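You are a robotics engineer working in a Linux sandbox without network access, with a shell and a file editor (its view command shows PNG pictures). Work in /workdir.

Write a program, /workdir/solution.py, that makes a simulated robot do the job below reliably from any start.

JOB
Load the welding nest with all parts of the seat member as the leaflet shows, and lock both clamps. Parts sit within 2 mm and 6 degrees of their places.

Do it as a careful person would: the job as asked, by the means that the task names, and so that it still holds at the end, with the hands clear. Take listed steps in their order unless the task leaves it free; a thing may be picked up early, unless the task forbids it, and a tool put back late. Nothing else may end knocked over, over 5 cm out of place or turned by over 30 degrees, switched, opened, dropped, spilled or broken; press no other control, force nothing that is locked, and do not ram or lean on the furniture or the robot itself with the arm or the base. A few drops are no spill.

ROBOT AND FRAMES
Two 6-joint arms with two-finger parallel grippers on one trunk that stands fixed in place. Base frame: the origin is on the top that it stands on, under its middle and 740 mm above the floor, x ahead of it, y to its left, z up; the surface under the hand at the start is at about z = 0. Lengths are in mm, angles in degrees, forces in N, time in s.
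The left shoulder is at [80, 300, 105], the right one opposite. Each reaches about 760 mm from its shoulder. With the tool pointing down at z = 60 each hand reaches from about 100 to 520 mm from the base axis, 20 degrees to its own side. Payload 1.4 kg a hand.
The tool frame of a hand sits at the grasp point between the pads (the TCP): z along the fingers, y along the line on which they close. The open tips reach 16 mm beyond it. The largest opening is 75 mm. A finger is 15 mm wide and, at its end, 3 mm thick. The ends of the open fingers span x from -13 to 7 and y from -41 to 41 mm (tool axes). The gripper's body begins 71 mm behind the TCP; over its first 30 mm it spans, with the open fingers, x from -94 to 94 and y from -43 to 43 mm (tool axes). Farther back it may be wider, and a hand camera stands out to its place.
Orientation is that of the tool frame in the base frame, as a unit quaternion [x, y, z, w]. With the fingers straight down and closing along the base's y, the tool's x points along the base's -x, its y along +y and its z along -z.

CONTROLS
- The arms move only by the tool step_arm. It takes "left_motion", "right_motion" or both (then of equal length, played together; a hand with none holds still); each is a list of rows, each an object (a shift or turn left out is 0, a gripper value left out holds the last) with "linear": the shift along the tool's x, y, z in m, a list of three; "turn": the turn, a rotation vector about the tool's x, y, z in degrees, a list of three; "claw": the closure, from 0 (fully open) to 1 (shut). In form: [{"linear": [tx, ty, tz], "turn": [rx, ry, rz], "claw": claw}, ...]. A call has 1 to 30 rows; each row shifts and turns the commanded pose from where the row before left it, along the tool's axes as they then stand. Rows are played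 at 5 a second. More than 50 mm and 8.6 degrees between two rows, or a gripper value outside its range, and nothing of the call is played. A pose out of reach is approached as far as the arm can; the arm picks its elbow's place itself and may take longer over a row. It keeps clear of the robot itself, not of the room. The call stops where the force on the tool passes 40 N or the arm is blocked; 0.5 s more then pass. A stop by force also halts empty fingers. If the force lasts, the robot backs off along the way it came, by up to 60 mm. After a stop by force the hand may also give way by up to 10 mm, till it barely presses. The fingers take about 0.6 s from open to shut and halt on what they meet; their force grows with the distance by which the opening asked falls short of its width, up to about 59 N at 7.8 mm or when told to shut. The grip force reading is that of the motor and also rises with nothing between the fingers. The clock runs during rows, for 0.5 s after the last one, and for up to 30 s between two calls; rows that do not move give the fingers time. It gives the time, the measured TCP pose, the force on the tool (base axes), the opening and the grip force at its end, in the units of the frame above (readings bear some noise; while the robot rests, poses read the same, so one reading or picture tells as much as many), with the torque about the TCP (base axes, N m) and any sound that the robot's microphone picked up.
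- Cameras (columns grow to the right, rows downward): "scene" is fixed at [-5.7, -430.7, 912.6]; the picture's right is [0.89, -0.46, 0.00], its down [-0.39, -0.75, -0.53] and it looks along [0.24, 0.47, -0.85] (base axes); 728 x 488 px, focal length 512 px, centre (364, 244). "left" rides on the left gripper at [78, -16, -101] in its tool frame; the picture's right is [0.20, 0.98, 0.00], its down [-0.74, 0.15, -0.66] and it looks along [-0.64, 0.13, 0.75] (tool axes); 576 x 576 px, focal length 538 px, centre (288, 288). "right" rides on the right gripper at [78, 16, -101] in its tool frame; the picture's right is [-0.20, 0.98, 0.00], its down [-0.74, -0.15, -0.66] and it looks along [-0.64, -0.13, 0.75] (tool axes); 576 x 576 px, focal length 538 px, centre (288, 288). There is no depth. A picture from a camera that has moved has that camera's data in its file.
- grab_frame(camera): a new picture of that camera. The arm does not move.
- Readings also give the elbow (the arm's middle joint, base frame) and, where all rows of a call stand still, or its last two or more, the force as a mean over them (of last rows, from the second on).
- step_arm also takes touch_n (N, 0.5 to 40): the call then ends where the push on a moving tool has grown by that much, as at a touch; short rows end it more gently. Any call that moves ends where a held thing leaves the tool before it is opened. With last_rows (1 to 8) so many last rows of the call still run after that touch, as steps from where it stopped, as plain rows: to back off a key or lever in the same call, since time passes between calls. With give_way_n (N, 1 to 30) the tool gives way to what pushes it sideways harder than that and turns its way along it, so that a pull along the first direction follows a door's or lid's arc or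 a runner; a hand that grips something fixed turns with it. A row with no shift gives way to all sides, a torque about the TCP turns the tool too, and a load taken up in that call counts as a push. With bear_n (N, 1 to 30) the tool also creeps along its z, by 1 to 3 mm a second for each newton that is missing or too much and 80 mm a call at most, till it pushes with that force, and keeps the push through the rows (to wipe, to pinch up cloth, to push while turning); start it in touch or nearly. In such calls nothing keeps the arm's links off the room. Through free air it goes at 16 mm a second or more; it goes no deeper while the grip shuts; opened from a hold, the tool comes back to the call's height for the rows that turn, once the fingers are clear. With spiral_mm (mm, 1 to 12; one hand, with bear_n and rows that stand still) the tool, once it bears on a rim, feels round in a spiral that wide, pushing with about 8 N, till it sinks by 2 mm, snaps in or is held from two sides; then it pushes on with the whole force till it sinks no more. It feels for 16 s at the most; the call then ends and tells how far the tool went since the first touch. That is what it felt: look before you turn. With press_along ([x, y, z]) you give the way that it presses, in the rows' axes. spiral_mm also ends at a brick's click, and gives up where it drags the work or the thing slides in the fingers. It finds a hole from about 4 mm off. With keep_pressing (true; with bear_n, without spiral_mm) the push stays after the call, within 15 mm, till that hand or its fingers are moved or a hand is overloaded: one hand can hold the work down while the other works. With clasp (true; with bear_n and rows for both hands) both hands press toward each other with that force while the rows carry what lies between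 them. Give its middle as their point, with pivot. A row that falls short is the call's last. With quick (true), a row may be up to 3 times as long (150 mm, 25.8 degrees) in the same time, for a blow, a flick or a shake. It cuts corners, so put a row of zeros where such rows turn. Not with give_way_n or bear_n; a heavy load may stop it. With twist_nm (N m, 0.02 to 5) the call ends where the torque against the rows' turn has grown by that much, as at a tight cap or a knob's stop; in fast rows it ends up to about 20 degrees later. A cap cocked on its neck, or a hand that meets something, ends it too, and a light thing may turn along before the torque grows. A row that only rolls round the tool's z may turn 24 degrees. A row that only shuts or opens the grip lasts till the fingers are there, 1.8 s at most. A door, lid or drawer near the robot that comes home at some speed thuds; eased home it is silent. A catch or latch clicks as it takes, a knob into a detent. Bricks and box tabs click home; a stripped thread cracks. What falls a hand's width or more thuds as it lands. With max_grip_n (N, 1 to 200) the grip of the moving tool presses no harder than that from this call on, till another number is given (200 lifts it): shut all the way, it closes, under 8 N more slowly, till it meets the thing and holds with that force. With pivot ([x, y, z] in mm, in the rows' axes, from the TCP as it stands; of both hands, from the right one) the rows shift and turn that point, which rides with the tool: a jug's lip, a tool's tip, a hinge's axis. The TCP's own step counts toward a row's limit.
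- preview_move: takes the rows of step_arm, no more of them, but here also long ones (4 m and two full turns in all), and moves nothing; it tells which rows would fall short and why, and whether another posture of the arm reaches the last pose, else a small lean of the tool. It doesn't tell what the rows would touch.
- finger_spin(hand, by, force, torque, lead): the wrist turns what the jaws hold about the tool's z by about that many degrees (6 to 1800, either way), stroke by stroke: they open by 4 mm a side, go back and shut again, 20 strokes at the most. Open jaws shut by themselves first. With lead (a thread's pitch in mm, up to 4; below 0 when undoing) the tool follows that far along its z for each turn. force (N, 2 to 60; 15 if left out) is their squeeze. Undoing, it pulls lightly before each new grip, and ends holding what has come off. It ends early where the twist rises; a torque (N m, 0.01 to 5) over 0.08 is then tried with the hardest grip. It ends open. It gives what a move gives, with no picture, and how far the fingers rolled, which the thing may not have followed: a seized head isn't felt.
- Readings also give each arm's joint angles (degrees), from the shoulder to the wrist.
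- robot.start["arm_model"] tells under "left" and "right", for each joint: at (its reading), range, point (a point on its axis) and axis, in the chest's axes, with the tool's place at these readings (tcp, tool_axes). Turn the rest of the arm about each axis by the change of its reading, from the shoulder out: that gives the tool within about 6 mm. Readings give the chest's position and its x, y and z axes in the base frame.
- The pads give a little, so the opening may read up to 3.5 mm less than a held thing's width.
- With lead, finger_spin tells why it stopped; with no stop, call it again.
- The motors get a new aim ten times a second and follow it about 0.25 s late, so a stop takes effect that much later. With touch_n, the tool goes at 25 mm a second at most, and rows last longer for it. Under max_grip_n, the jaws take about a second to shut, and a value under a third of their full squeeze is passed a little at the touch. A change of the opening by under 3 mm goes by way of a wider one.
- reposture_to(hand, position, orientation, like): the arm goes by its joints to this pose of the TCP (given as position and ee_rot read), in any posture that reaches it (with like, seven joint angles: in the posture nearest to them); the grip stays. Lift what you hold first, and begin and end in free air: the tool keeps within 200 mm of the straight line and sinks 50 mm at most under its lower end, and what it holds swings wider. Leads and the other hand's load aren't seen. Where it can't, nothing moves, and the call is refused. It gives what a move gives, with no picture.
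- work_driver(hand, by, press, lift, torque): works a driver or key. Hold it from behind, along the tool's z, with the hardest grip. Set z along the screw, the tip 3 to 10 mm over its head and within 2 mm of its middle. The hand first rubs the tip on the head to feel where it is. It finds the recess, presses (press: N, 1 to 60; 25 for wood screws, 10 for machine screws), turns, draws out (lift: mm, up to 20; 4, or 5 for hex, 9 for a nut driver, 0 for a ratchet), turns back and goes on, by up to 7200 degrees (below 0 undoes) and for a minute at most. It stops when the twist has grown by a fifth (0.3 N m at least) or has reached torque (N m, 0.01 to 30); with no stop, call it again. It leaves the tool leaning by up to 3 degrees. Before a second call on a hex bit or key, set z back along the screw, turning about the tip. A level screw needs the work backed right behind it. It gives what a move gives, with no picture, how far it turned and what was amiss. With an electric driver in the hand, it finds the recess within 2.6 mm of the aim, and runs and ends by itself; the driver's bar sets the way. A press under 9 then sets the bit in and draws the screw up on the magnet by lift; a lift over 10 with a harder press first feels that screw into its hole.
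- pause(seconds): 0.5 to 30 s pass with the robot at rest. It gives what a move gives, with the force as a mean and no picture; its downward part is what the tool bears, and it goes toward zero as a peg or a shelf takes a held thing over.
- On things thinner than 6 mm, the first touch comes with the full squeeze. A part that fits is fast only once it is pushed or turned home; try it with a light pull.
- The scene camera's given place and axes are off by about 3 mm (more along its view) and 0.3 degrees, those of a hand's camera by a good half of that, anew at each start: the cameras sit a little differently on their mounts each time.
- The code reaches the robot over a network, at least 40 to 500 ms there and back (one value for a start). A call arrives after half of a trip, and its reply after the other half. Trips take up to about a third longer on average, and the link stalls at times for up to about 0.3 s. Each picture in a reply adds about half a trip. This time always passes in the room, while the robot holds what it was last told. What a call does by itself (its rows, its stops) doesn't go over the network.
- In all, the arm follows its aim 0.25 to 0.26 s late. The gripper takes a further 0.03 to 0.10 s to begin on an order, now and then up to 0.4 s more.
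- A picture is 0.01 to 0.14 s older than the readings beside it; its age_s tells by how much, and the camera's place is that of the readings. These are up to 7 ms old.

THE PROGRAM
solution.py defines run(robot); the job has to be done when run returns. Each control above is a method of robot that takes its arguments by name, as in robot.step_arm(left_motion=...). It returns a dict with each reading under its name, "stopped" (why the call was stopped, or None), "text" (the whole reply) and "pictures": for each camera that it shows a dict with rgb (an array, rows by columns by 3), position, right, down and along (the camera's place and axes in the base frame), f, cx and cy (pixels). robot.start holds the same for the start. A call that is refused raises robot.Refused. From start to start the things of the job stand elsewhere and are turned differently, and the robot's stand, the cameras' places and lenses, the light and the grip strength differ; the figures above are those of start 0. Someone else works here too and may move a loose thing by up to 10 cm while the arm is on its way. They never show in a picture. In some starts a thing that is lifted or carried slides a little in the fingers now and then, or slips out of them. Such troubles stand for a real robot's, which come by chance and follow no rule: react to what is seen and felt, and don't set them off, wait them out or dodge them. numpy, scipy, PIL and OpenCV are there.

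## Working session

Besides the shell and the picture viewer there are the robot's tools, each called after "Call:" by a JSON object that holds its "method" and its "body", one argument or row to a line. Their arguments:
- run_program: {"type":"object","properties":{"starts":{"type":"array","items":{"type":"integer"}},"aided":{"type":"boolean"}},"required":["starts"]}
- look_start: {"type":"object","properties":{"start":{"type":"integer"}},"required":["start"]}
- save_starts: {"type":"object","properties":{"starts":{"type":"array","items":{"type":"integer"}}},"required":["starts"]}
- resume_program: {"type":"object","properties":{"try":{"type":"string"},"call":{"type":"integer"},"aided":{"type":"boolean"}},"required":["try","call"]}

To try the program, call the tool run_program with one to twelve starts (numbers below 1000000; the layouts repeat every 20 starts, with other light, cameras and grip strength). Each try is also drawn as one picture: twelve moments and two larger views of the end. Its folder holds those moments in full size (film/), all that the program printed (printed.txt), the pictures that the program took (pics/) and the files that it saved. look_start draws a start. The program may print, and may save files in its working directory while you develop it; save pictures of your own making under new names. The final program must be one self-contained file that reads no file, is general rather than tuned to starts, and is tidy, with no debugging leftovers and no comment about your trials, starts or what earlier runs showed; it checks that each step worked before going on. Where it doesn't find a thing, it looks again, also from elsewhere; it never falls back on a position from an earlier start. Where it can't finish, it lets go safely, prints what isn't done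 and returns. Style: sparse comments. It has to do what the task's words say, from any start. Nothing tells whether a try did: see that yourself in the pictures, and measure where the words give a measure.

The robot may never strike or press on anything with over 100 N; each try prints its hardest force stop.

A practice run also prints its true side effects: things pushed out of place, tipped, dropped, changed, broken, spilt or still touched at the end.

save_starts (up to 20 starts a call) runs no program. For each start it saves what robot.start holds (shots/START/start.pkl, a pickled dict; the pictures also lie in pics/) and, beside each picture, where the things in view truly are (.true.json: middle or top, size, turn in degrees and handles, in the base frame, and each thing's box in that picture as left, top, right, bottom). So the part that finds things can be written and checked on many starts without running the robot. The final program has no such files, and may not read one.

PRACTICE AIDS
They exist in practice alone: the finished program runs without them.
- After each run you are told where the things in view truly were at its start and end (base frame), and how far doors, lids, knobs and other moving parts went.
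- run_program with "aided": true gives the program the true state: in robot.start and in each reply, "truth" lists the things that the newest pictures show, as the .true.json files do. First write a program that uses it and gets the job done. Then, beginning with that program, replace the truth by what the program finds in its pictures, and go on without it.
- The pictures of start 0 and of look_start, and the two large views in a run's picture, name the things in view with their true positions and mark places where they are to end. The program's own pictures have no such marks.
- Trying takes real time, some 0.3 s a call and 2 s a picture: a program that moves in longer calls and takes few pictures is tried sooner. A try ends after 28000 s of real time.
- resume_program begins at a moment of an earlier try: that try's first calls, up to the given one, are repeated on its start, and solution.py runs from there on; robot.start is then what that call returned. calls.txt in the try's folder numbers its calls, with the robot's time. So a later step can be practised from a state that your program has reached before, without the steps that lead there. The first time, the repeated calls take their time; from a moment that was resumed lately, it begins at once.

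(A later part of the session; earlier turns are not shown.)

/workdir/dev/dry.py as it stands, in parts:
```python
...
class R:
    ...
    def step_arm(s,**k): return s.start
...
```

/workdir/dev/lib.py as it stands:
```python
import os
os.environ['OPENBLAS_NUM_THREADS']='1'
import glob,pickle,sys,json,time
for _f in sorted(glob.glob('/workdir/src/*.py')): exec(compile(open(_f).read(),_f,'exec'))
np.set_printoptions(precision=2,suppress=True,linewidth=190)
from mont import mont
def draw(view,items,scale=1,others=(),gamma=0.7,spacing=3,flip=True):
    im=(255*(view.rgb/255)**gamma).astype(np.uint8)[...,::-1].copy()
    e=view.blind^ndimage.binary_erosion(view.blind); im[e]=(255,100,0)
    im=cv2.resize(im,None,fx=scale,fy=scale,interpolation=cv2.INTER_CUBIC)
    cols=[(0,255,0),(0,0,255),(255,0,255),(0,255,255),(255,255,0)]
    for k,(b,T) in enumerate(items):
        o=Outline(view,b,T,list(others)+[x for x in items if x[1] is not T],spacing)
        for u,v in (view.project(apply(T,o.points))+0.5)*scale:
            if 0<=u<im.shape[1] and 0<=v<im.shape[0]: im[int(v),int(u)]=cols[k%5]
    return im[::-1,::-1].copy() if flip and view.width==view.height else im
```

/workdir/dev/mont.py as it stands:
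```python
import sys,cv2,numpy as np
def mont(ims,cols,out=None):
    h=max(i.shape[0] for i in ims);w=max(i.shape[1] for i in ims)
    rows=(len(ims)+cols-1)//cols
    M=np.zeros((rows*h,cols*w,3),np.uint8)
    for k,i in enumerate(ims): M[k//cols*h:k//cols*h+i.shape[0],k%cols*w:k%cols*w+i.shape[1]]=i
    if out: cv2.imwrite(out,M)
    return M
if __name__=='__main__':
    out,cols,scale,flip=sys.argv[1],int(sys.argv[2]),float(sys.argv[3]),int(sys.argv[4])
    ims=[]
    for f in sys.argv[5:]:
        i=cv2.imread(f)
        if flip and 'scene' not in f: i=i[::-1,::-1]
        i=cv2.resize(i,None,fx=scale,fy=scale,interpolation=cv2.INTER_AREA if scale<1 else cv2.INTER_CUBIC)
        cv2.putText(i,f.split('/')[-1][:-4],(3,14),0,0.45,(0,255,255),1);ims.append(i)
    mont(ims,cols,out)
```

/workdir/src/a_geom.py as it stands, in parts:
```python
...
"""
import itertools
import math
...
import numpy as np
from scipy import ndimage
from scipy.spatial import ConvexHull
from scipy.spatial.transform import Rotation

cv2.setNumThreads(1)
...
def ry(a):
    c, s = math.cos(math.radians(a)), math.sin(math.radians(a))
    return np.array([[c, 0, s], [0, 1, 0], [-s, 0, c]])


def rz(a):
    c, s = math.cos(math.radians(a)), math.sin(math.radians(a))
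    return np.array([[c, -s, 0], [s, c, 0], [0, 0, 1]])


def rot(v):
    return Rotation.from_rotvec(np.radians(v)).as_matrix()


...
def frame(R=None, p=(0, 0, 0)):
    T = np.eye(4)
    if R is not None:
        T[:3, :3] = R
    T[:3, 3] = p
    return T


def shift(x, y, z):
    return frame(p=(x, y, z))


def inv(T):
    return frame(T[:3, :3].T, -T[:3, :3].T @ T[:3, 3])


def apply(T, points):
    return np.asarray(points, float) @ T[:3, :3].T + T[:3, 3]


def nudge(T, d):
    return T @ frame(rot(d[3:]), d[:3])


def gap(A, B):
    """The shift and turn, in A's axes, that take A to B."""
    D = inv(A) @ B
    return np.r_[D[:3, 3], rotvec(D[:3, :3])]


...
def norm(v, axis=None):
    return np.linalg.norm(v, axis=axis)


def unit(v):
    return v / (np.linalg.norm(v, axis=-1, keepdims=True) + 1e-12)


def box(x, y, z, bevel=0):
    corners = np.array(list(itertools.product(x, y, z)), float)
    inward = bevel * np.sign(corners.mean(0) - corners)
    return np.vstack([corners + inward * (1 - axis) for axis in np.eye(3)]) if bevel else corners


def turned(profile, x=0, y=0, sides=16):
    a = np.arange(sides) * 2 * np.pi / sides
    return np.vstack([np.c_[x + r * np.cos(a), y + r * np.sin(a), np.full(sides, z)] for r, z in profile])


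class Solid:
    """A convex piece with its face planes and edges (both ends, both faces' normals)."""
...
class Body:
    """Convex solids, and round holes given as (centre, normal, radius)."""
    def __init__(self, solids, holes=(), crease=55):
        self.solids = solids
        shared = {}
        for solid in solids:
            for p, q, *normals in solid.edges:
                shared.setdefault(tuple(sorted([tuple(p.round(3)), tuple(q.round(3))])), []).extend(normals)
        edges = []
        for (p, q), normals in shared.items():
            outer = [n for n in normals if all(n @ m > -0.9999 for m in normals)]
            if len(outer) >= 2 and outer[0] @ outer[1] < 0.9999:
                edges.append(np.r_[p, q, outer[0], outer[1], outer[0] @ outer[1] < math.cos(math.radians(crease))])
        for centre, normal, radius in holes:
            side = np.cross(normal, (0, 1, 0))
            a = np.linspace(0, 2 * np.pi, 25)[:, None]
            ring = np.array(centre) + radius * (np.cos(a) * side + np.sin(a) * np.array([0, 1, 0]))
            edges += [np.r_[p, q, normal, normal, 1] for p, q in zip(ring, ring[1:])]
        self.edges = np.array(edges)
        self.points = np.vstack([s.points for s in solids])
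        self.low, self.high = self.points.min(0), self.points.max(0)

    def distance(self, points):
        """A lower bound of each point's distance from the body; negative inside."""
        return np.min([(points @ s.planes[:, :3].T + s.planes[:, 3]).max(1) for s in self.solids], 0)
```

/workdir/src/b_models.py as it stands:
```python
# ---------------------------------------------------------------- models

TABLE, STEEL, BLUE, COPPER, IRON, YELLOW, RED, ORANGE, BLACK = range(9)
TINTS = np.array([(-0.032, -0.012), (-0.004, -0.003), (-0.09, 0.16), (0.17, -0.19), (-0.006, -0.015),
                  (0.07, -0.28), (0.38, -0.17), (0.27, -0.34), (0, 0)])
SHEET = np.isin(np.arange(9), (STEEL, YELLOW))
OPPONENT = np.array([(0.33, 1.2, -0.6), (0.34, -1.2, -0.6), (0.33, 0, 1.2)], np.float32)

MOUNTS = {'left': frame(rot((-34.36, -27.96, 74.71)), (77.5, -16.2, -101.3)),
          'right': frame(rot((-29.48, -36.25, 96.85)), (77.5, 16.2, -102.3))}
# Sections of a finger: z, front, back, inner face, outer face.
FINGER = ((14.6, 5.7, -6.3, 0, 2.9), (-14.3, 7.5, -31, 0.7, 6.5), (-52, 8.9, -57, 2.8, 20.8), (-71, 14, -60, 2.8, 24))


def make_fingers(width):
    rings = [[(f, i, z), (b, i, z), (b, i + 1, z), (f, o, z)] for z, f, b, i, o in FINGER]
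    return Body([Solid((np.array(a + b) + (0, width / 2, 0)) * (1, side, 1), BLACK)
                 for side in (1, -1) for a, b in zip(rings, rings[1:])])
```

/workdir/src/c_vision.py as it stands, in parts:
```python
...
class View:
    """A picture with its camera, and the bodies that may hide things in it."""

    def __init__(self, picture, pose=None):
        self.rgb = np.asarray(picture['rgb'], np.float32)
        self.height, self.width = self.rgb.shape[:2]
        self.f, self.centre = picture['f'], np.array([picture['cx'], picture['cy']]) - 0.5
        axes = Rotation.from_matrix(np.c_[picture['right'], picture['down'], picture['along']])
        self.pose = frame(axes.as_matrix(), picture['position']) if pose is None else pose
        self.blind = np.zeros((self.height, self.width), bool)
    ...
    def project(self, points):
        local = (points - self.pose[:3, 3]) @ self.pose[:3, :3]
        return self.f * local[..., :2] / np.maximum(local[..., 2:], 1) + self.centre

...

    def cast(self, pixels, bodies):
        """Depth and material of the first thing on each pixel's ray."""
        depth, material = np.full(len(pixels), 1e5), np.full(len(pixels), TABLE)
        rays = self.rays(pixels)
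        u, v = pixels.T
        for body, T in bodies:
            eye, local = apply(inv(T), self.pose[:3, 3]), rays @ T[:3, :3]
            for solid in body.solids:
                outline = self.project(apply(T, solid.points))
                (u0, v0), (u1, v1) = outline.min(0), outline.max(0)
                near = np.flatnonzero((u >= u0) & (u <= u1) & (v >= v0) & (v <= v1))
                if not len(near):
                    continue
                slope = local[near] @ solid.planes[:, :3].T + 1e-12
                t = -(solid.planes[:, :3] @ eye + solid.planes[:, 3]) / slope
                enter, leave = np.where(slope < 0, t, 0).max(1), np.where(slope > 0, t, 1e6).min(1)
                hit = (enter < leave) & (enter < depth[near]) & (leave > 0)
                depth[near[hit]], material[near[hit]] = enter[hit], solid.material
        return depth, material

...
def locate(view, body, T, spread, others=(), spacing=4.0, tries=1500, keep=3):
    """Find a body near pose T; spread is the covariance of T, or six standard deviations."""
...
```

```bash
cd /workdir; python3 - <<'E'
s=open('src/a_geom.py').read()
s=s.replace("from scipy import ndimage\n","from scipy import ndimage\nfrom scipy.linalg import block_diag\nfrom scipy.sparse.csgraph import dijkstra\n")
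s=s.replace('''        self.low, self.high = self.points.min(0), self.points.max(0)
''','''        self.low, self.high = self.points.min(0), self.points.max(0)
        dots = np.vstack([np.linspace(e[:3], e[3:6], 2 + int(norm(e[3:6] - e[:3]) / 7)) for e in self.edges])
        self.cloud = dots[np.unique(np.rint(dots / 3), axis=0, return_index=True)[1]]
''')
s=s.replace('''        self.solids = solids
        shared''','''        self.solids, self.holes = solids, holes
        shared''')
s=s.replace('''            side = np.cross(normal, (0, 1, 0))
            a = np.linspace(0, 2 * np.pi, 25)[:, None]
            ring = np.array(centre) + radius * (np.cos(a) * side + np.sin(a) * np.array([0, 1, 0]))
''','''            side = unit(np.cross(normal, (1, 2, 3)))
            a = np.linspace(0, 2 * np.pi, 25)[:, None]
            ring = centre + radius * (np.cos(a) * side + np.sin(a) * np.cross(normal, side))
''')
s=s.replace("self.solids, self.holes = solids, holes","self.solids = solids")
s+='''
    def joined(self, other, T):
        both = copy.copy(self)
        e = other.edges
        moved = np.c_[apply(T, e[:, :3]), apply(T, e[:, 3:6]), e[:, 6:9] @ T[:3, :3].T, e[:, 9:12] @ T[:3, :3].T, e[:, 12]]
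        both.solids = self.solids + [Solid(apply(T, s.points), s.material) for s in other.solids]
        both.edges = np.vstack([self.edges, moved])
        both.points = np.vstack([self.points, apply(T, other.points)])
        both.cloud = np.vstack([self.cloud, apply(T, other.cloud)])
        return both
'''
s=s.replace("import itertools","import copy\nimport itertools")
s=s.replace('''def box(x, y''','''def off_segment(points, a, b):
    t = np.clip((points - a) @ (b - a) / ((b - a) @ (b - a)), 0, 1)
    return norm(points - a - t[:, None] * (b - a), 1)


def box(x, y''')
open('src/a_geom.py','w').write(s)
s=open('src/b_models.py').read()
s+='''

def make_nest():
    solids = [Solid(box((-69.1, 109.3), (-135, 135), (0.6, 12), 1.8), BLUE)]
    for s in (-1, 1):
        solids += [Solid(box((-45.4, 45.4), (45.1 * s, 62.8 * s), (10, 29.7), 1.7), COPPER),
                   Solid(box((-45.4, 45.4), (91.1 * s, 108.9 * s), (10, 29.7), 1.7), IRON),
                   Solid(box((58, 95.5), (34.4 * s, 73.6 * s), (10, 69.8), 1.5), IRON)]
        solids += [Solid(turned([(7.3, 12), (7.3, 13.4)], x, 123.8 * s), IRON) for x in (-58.7, 98.5)]
        solids += [Solid([(x, 54 * s + k * y, z) for y in (6.8, 10.3)
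                          for x, z in ((58.5, 69), (94, 69), (63, 102), (82, 102))], IRON) for k in (-1, 1)]
    for y in PINS:
        solids += [Solid(turned([(5, 20), (5, 76), (1.6, PIN_TOP)], 0, y), IRON),
                   Solid(turned([(9.1, 12), (9.1, 28.2)], 0, y), IRON)]
    return Body(solids)


def make_lever(colour):
    return Body([Solid(box((-81.5, 6), (-5.6, 5.6), (-5.5, 4.5), 1), IRON),
                 Solid(turned([(6.9, -23), (6.9, -16)], -72), BLACK),
                 Solid(turned([(3, -16), (3.5, 14)], -72, sides=8), IRON),
                 Solid(box((-5.7, 5.7), (-4.5, 4.5), (0, 43)), IRON),
                 Solid(turned([(9, 40.6), (9, 81.4), (6.7, 86.2), (2.7, 88.5)]), colour)])


def pressed(length, half, level, walls, holes, crease):
    """A sheet with its web at that level, bent down or up into walls given as (y, z, inner y, inner z)."""
    s = -1 if level else 1
    bend = [(half - 3, level, half - 3.1, level + 1.7 * s), (half - 0.9, level + 0.9 * s, half - 3, level + 1.72 * s),
            (half, level + 3 * s, half - 2.3, level + 3 * s)]
    rings = [[(x, side * y, z) for x in (-length / 2, length / 2) for y, z in (section[:2], section[2:])]
             for side in (-1, 1) for section in (bend + walls)[::side]]
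    return Body([Solid(a + b, STEEL) for a, b in zip(rings, rings[1:])],
                [((x, 0, level or 1.7), UP, 5.5) for x in holes], crease)


def make_bracket():
    a = np.radians([0, 30, 60, 90])
    tab = [(17.8, 0.2), *zip(11 + 6.8 * np.cos(a), 23 + 6.8 * np.sin(a))]
    return Body([Solid(box((-39.6, 46), (-17.8, 17.8), (0.3, 1.8)), STEEL),
                 Solid([(x, s * y, z) for x in (45.9, 47.9) for s in (-1, 1) for y, z in tab], STEEL)],
                [((-26, 0, 1.8), UP, 5.5), ((26, 0, 1.8), UP, 5.5),
                 ((47.9, 0, 18.3), (1, 0, 0), 5), ((45.9, 0, 18.3), (-1, 0, 0), 5)], 40)


class Kind:
    """A sort of part. It looks the same after a turn by period. The fingers shut to width round the
    point hold, with their tips at the height tips; the pins enter its holes at the height entry."""

    def __init__(self, name, body, mass, period, holes, entry, width, hold, tips, seats):
        self.name, self.body, self.mass, self.period, self.width = name, body, mass, period, width
        self.holes = np.array([(x, 0, entry) for x in holes], float)
        self.hold, self.tips = hold, tips
        self.seats = [frame(rz(yaw), (0, y, z)) for y, z, yaw in seats]
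        self.rise = PIN_TOP - entry - seats[0][1]
        self.turns = [frame(rz(a)) for a in range(0, 360, period)]
        self.hull = Body([Solid(box(*zip(body.low, body.high)), STEEL)])


UP = (0, 0, 1)
PINS, PIN_TOP = (-80, -28, 28, 80), 88.3
NEST = make_nest()
CHANNEL = Kind('narrow channel', pressed(220, 22.2, 0, [(22.2, 17.8, 19.9, 17.8)], PINS, 80),
               0.26, 180, PINS, 0, 44, (0, 0, 11), 3.5, [(0, 30, 90)])
TUBE = Kind('crush tube', Body([Solid(turned([(9, 0), (9, 31.8)], sides=24), STEEL)], [((0, 0, 31.8), UP, 5.5)]),
            0.04, 15, (0,), 0, 18, (0, 0, 23), 14, [(-80, 32, 0), (80, 32, 0)])
STIFFENER = Kind('short stiffener', pressed(88, 17.1, 31.7, [(17.1, 0, 14.8, 0)], (-28, 28), 20),
                 0.13, 180, (-28, 28), 30, 34, (0, 0, 24), 17, [(0, 32, 90)])
PRESSING = Kind('flanged pressing', pressed(220, 25.4, 35.8, [(25.4, 2.2, 23.1, 0.5), (42.8, 2.2, 42.8, 0.5)], PINS, 20),
                0.5, 180, PINS, 34, 50, (0, 0, 24), 12, [(0, 30, 90)])
BRACKET = Kind('seat bracket', make_bracket(),
               0.06, 360, (-26, 26), 0, 36, (47, 0, 14), 4, [(-54, 66, -90), (54, 66, 90)])
NUT = Kind('yellow weld nut', Body([Solid(turned([(10.9, 0.3), (10.9, 9.6)], sides=6), YELLOW)], [((0, 0, 9.6), UP, 5.3)]),
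           0.02, 60, (0,), 0, 19, (0, 0, 6), 2, [(y, 68, 0) for y in (-80, 80, -28, 28)])
KINDS = (CHANNEL, TUBE, STIFFENER, PRESSING, BRACKET, NUT)

# The gripper behind its fingers, with some room to spare: carriage, motor and camera.
HAND = Body([Solid(box((-99, 12), (-47, 47), (-85, -53)), BLACK),
             Solid(turned([(47, -200), (47, -80)], -44, sides=8), BLACK),
             Solid(box((0, 106), (-36, 36), (-132, -86)), BLACK)])
'''
open('src/b_models.py','w').write(s)
s=open('src/c_vision.py').read()
s=s.replace('''        u, v = pixels.T
        for body, T in bodies:
            eye, local = apply(inv(T), self.pose[:3, 3]), rays @ T[:3, :3]
            for solid in body.solids:
                outline = self.project(apply(T, solid.points))
                (u0, v0), (u1, v1) = outline.min(0), outline.max(0)
                near = np.flatnonzero((u >= u0) & (u <= u1) & (v >= v0) & (v <= v1))
''','''        u, v = pixels.T

        def covered(points):
            outline = self.project(points)
            (u0, v0), (u1, v1) = outline.min(0), outline.max(0)
            return np.flatnonzero((u >= u0) & (u <= u1) & (v >= v0) & (v <= v1))

        for body, T in bodies:
            if not len(covered(apply(T, body.points))):
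                continue
            eye, local = apply(inv(T), self.pose[:3, 3]), rays @ T[:3, :3]
            for solid in body.solids:
                near = covered(apply(T, solid.points))
''')
s=s.replace('''    def cast(self''','''    def cover(self, points, grow=0):
        """Mark what lies behind the hull of these points as unseen."""
        points = points[(points - self.pose[:3, 3]) @ self.pose[:3, 2] > 10]
        if len(points) > 2:
            hull = cv2.convexHull(np.rint(self.project(points)).astype(np.int32))
            cv2.fillConvexPoly(self.blind.view(np.uint8), hull, 1)
            cv2.polylines(self.blind.view(np.uint8), [hull], True, 1, 2 * grow + 1)

    def cast(self''')
s=s.replace('"""A picture with its camera, and the bodies that may hide things in it."""','"""A picture with its camera; blind marks the pixels where something is in the way."""')
open('src/c_vision.py','w').write(s)
E
cat > src/e_filter.py <<'E'
# ---------------------------------------------------------------- what is where

class Estimate:
    """One Kalman filter over the errors of arms and cameras and the poses of things."""

    def __init__(self):
        self.mean, self.covariance = np.zeros(0), np.zeros((0, 0))

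    def add(self, spread):
        index = len(self.mean) + np.arange(len(spread))
        self.mean = np.r_[self.mean, np.zeros(len(spread))]
        self.covariance = block_diag(self.covariance, np.diag(np.square(spread)))
        return index

    def fade(self, index, spread, keep=0.0):
        self.mean[index] *= keep
        self.covariance[index] *= keep
        self.covariance[:, index] *= keep
        self.covariance[index, index] += (1 - keep ** 2) * np.square(spread)

    def observe(self, view, camera, thing, others, least, **search):
        """Look for a thing where it should be; a fit that scores at least so much updates the filter."""
        seen = inv(camera.pose()) @ thing.pose()
        H = np.zeros((6, len(self.mean)))
        for k in set(camera.states()) ^ set(thing.states()):
            self.mean[k] += 0.01
            H[:, k] = 100 * gap(seen, inv(camera.pose()) @ thing.pose())
            self.mean[k] -= 0.01
        size, sight = norm(thing.body.high - thing.body.low), inv(seen)[:3, 3]
        blur = 0.15 + norm(sight) / 1500
        noise = blur ** 2 * block_diag(np.eye(3) + np.outer(sight, sight) * (2 / size) ** 2, np.eye(3) * (120 / size) ** 2)
        prior = H @ self.covariance @ H.T + noise
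        view.pose = camera.pose()
        fit = locate(view, thing.body, thing.pose(), prior, [(o.body, o.pose()) for o in others], **search)
        if fit.score >= least:
            gain = self.covariance @ H.T @ np.linalg.inv(prior)
            posterior = np.linalg.inv(np.linalg.inv(prior) + fit.information)
            self.mean += gain @ gap(thing.pose(), fit.pose)
            self.covariance -= gain @ (prior - posterior) @ gain.T
            self.covariance = (self.covariance + self.covariance.T) / 2
            view.pose = camera.pose()
        return fit


class Thing:
    """Something whose pose, on the table or on its parent, the filter follows."""

    def __init__(self, estimate, body, pose, spread, parent=None):
        self.estimate, self.body, self.index = estimate, body, estimate.add(spread)
        self.base, self.parent = pose, parent

    def put(self, pose, spread, parent=None):
        self.base, self.parent = pose, parent
        self.estimate.fade(self.index, spread)

    def states(self):
        return [*self.index, *(self.parent.states() if self.parent else ())]

    def local(self):
        return nudge(self.base, self.estimate.mean[self.index])

    def pose(self):
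        return self.parent.pose() @ self.local() if self.parent else self.local()

    def cloud(self):
        return apply(self.pose(), self.body.cloud)
E
cat > src/f_arm.py <<'E'
# ---------------------------------------------------------------- arms

DOWN = np.diag([-1.0, 1, -1])
LINKS = np.array([(20, 0, 0), (0, 0, 264), (245, 0, 60), (74, 0, 0), (0, 0, 0), (166.3, 0, -44)])
FRICTION = np.array([0.4, 1.2, 1.25, 1.25, 1.1, 1.0])
BACKLASH = np.array([0.16, 0.04, 0.02, 0.1, 0.1, 0.03])
DRIFT = np.array([0.12, 0.12, 0.15, 0.2, 0.2, 0.2])
FLEX = np.array([0, 0.1, 0.4, 0.3, 0.3, 0])
SOFTNESS = np.array([0.7, 0.7, 0.7, 3.0, 3.0, 3.0])
PARKED = (-10, -11, 79, 0, 0)


class Trouble(Exception):
    """A step did not work."""


def chain(q):
    """The tool's pose and the joints' points and axes, from the arm's first joint."""
    R, p, points, axes = np.eye(3), np.zeros(3), [], []
    for angle, axis, link in zip(q, (2, 1, 1, 1, 2, 0), LINKS):
        points.append(p)
        axes.append(R[:, axis])
        R = R @ (rx, ry, rz)[axis](angle)
        p = p + R @ link
    return frame(R @ ry(90), p), np.array(points), np.array(axes)


def unchain(T):
    """The joint angles for a tool pose, or None."""
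    x, y, z = apply(T, (-44, 0, -166.3))
    swing = math.atan2(y, x)
    M = rz(-math.degrees(swing)) @ T[:3, :3] @ ry(-90)
    pitch = math.atan2(-M[2, 0], M[0, 0])
    r, z = math.hypot(x, y) - 20 - 74 * math.cos(pitch), z + 74 * math.sin(pitch)
    upper, fore, span = 264, math.hypot(245, 60), math.hypot(r, z)
    if not 40 < span < upper + fore - 3:
        return None
    shoulder = math.atan2(r, z) - math.acos((upper ** 2 + span ** 2 - fore ** 2) / (2 * upper * span))
    elbow = math.asin((upper ** 2 + fore ** 2 - span ** 2) / (2 * upper * fore)) + math.atan2(60, 245)
    return np.degrees([swing, shoulder, elbow, pitch - shoulder - elbow,
                       math.asin(np.clip(M[1, 0], -1, 1)), math.atan2(-M[1, 2], M[1, 1])])


def torques(q, masses):
    """What masses at the elbow, wrist and tool put on each joint, in N m."""
    T, points, axes = chain(q)
    total = np.zeros(6)
    for mass, place, joints in zip(masses, (points[2], points[4], T[:3, 3]), (2, 4, 6)):
        lever = place - points[:joints]
        total[:joints] += 0.00981 * mass * (lever[:, 0] * axes[:joints, 1] - lever[:, 1] * axes[:joints, 0])
    return total


class Arm:
    """An arm steered by its joints: q is where they read, aim is where they are told to be."""

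    def __init__(self, robot, side, estimate):
        self.robot, self.side, self.estimate = robot, side, estimate
        self.sign = 1 if side == 'left' else -1
        self.limits = np.array([sorted((-173 * self.sign, 148 * self.sign)), (-88, 118), (-88, 85), (-88, 88),
                                (-88, 88), (-118, 118)]).T
        self.offsets, self.drift = estimate.add([1.3] * 6), estimate.add(DRIFT)
        self.flex, self.foot = estimate.add(0.6 * FLEX), estimate.add([3, 2, 2])
        self.tip = estimate.add([0.7, 0.7, 1.2, 0.3, 0.3, 0.3])
        estimate.mean[self.flex], estimate.mean[self.tip[3]] = FLEX, -0.7 * self.sign
        self.base = np.array(robot.start[side + '_position']) - chain(self.angles(robot.start))[0][:3, 3]
        self.read(robot.start)
        self.aim, self.slack = self.q.copy(), np.zeros(6)
        self.leads = np.array([-FRICTION, FRICTION])
        self.held, self.load = None, 0.0

    def angles(self, reply):
        a, s = reply[self.side + '_joint angles'], self.sign
        return np.array([-s * a[0], a[1], a[3] - 90, a[4], s * (a[5] - 90), -s * a[6]])

    def read(self, reply):
        q = self.angles(reply)
        T, points, axes = chain(q)
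        J = np.radians(np.cross(axes, T[:3, 3] - points))
        self.q = q + J @ np.linalg.solve(J.T @ J + 4 * np.eye(3), reply[self.side + '_position'] - self.base - T[:3, 3])
        self.width, self.force = reply[self.side + '_width'], np.array(reply[self.side + '_wrist_force'])

    def states(self):
        return [*self.offsets, *self.drift, *self.flex, *self.foot, *self.tip]

    def pose(self, q=None):
        """Where the tool truly is at these readings, as far as the pictures have told."""
        q, x = self.q if q is None else q, self.estimate.mean
        strain = torques(q, (1.15, 1.25, 0.35 + self.load)) - (0, 4.5, 3.7, 0, 0, 0)
        q = q + x[self.offsets] + x[self.drift] + x[self.flex] * strain - self.slack
        return shift(*self.base + x[self.foot]) @ nudge(chain(q)[0], x[self.tip])

    def leeway(self, q):
        return -1 if q is None else min((q - self.limits[0]).min(), (self.limits[1] - q).min())

    def joints(self, T, leeway=1.0, rounds=2):
        """The readings at which the tool is at T, or None."""
        q = unchain(shift(*-self.base) @ T)
        for _ in range(rounds):
            if q is not None and self.leeway(q) > -12:
                q = unchain(chain(q)[0] @ inv(self.pose(q)) @ T)
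        return q if self.leeway(q) >= leeway else None

    def joints_near(self, T, rounds=2):
        """As joints, but the tool leans outward as far as it must."""
        x, y, _ = T[:3, 3] - self.base
        for lean in range(0, 45, 4):
            q = self.joints(frame(rot(lean * unit(np.array([y, -x, 0]))) @ T[:3, :3], T[:3, 3]), 2.0, rounds)
            if q is not None:
                return q
        return None

    def play(self, rows, **options):
        for k in range(0, len(rows), 30):
            reply = self.robot.step_arm(**{self.side + '_motion': rows[k:k + 30]}, **options)
            self.read(reply)
            if reply['stopped']:
                self.aim = self.q.copy()
                raise Trouble(reply['stopped'])
        return reply

    def follow(self, path, pace=35, free=True, **options):
        """Go through these joint angles, leading each joint by what its friction holds back."""
        if any(q is None for q in path):
            raise Trouble('out of reach')
        rows, q, aim, slack = [], self.q, self.aim, self.slack
        lead = aim - q + SOFTNESS * torques(q, (0, 0, self.load))
        for goal in path:
            way = goal - q
            span = gap(chain(q)[0], chain(goal)[0])
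            count = math.ceil(max(norm(span[:3]), 5 * norm(span[3:]), 5 * np.abs(way).max(), 1) / pace)
            for q in np.linspace(q, goal, count + 1)[1:]:
                lead = np.clip(lead + FRICTION / 0.2 * way / count, *self.leads)
                before, aim = aim, np.clip(q + lead - SOFTNESS * torques(q, (0, 0, self.load)), *self.limits)
                rows += make_rows(chain(before)[0], chain(aim)[0])
            slack = np.clip(slack + way, -BACKLASH, BACKLASH)
        start = self.q
        try:
            reply = self.play(rows, **options)
        finally:
            self.estimate.fade(self.drift, DRIFT, 0.97 * math.exp(-norm(self.q - start) / 60))
        self.aim = aim
        self.slack = np.where(np.abs(way) > 1, slack, np.clip(self.slack + self.q - start, -BACKLASH, BACKLASH))
        if free:
            sliding = (lead == self.leads) & (np.abs(way) > 0.1)
            self.leads += 0.5 * sliding * np.clip(q - self.q, -0.8, 0.8)
            self.leads = np.clip(self.leads, [-FRICTION - 1.3, FRICTION - 1.3], [-FRICTION + 1.3, FRICTION + 1.3])
        return reply

    def move(self, T, pace=20, free=True, **options):
        """Go straight to T."""
        start = self.pose()
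        way = gap(start, T)
        steps = np.linspace(0, 1, 2 + int(norm(way[:3]) / 20))[1:-1]
        path = [self.joints_near(nudge(start, s * way)) for s in steps]
        goal = self.joints(T, 0.5)
        return self.follow(path + [self.joints_near(T) if goal is None else goal], pace, free, **options)

    def miss(self, T, points):
        error = apply(self.pose(), points) - apply(T, points)
        return norm(error * (1, 1, 0.6), 1).max()

    def settle(self, T, tolerance, points=((0, 0, 10),), tries=7):
        """Correct until these points of the tool lie where they would at T."""
        for _ in range(tries):
            if self.miss(T, points) < tolerance:
                break
            self.move(T, 10)
        return self.miss(T, points)

    def open_to(self, width):
        self.play([{'claw': float(np.clip(1 - width / 75, 0, 1))}, {}])


def make_rows(A, B):
    way = gap(A, B)
    count = math.ceil(max(norm(way[:3]) / 48, norm(way[3:]) / 8.4, 1e-9))
    return [{'linear': (rot(-way[3:] * k / count) @ way[:3] / count / 1000).tolist(), 'turn': (way[3:] / count).tolist()}
            for k in range(count)]
E
cat > dev/mast.py <<'E'
from lib import *
ims=[]
for s in range(20):
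    T=json.load(open(f'/workdir/shots/{s}/pics/000_scene.true.json'))['things']
    st=pickle.load(open(f'shots/{s}/start.pkl','rb'))
    class R: start=st
    print(s,[(t['centre'][:2],t['yaw']) for t in T if t['name'] in('leaflet',)],st['pictures']['scene']['position'],[Arm(R,h,Estimate()).base for h in('left','right')],Arm(R,'left',Estimate()).q)
for s in(3,7,9,11,15,0):
    l=[l for l in pickle.load(open(f'runs/006_start{s}/log.pkl','rb')) if l['tag']=='scene'][0]
    v=View(l['pic']);im=(255*(v.rgb/255)**.7).astype(np.uint8)[...,::-1].copy()
    for z in range(0,700,50): cv2.circle(im,tuple(v.project(np.array([0,0,z])).astype(int)),2,(0,0,255),-1)
    for z in range(0,700,50): cv2.circle(im,tuple(v.project(np.array([-.4*z,0,z])).astype(int)),2,(0,255,0),-1)
    ims.append(im)
mont(ims,2,'tmp/m.png')
E
python3 dev/mast.py
```

```text
0 [([696.0, 137.0], -89.0)] [  -5.7 -430.7  912.6] [array([ 59.92, 300.29, 104.99]), array([  60.28, -299.91,  104.85])] [ -0.6  24.8 -13.6  78.7  -1.3  -1. ]
1 [([720.0, 123.0], -95.0)] [-86.  561.1 958.6] [array([ 60.07, 300.12, 104.86]), array([  60.13, -299.81,  105.46])] [ -0.5  24.8 -13.5  78.6  -0.9  -1.1]
2 [([705.0, 294.0], -91.0)] [-164.2 -263.   923.6] [array([ 59.92, 300.29, 105.06]), array([  60.05, -300.23,  105.49])] [-0.8  3.6  8.8 76.1 -1.1 -0.9]
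3 [([688.0, 389.0], -91.0)] [-129.2 1075.4 1155.4] [array([ 60.08, 300.06, 105.08]), array([  60.15, -299.98,  105.23])] [-11.7  24.9 -17.7  82.5  -1.4 -11.2]
4 [([716.0, 309.0], -90.0)] [ -27.  1254.7 1089.2] [array([ 60.04, 300.01, 104.78]), array([  60.37, -300.  ,  105.47])] [-11.9  24.  -13.   78.2  -1.  -11.2]
5 [([708.0, 313.0], -85.0)] [-351.2 1241.4  893.7] [array([ 59.78, 299.6 , 105.11]), array([  59.85, -300.15,  104.72])] [-11.7  24.6 -14.2  79.5  -1.3 -11.2]
6 [] [ 124.6 -365.7  979.1] [array([ 59.88, 300.07, 104.89]), array([  60.03, -299.91,  104.75])] [54.2  2.4  7.6 79.3 -0.  53.7]
7 [([700.0, -252.0], -86.0)] [   56.1 -1119.4  1207.4] [array([ 60.02, 299.83, 104.99]), array([  59.67, -300.18,  105.04])] [ -0.7  24.9 -14.   78.7  -1.3  -0.9]
8 [] [-138.8 -484.3  798.1] [array([ 59.61, 300.19, 105.15]), array([  60.03, -300.14,  105.19])] [ 62.3  22.  -10.2  78.2   1.2  60.9]
9 [] [ -29.2 -310.2 1005.5] [array([ 59.64, 299.94, 104.67]), array([  59.7 , -300.17,  105.33])] [53.4  2.7 12.2 74.4 -0.6 52.8]
10 [] [-83.5 506.8 869. ] [array([ 60.07, 299.82, 105.1 ]), array([  60.25, -299.79,  104.51])] [ -0.6  24.9 -14.3  79.5  -1.2  -0.9]
11 [([665.0, -8.0], -82.0)] [-477.3  518.  1200.5] [array([ 60.17, 300.17, 105.3 ]), array([  59.78, -300.11,  104.86])] [ -0.6  24.9 -13.5  78.6  -1.1  -1.2]
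12 [([713.0, 192.0], -90.0)] [-215.8 -558.  1213.4] [array([ 60.09, 300.16, 105.14]), array([  59.99, -299.91,  104.63])] [-11.8  24.7 -15.6  80.8  -1.1 -11.4]
13 [([708.0, 150.0], -98.0)] [  43.  -425.   920.8] [array([ 60.02, 300.14, 104.91]), array([  59.75, -300.02,  105.28])] [-11.    3.6  10.6  75.5  -1.  -10.8]
14 [([717.0, 146.0], -89.0)] [ 129.8 -447.7  929.1] [array([ 60.03, 300.41, 104.78]), array([  59.82, -299.68,  104.75])] [-11.1   3.7  12.7  73.3  -1.2 -10.6]
15 [([661.0, -173.0], -77.0)] [-352.5  578.9 1185.6] [array([ 59.84, 299.84, 104.68]), array([  59.96, -300.17,  105.07])] [ -0.5  24.7 -13.6  78.8  -1.1  -0.9]
16 [([717.0, 37.0], -100.0)] [-442.9 -676.4  971.3] [array([ 60.17, 300.17, 104.65]), array([  60.  , -299.78,  105.09])] [ -0.6  24.9 -15.   80.3  -1.2  -1.1]
17 [([672.0, 291.0], -90.0)] [-195.6 -473.6  794.6] [array([ 60.23, 300.25, 104.99]), array([  60.01, -300.13,  104.97])] [ -0.7  24.9 -13.6  78.8  -1.4   0.2]
18 [] [167.6 393.8 956. ] [array([ 59.75, 300.43, 105.02]), array([  60.15, -300.11,  105.17])] [ -0.7  24.9 -14.1  79.4  -1.   -0.9]
19 [([721.0, -168.0], -77.0)] [   68.3 -1097.2   747.7] [array([ 59.72, 299.96, 104.6 ]), array([  60.14, -299.87,  105.07])] [ -0.6  24.8 -14.6  79.6  -0.9  -0.9]
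```

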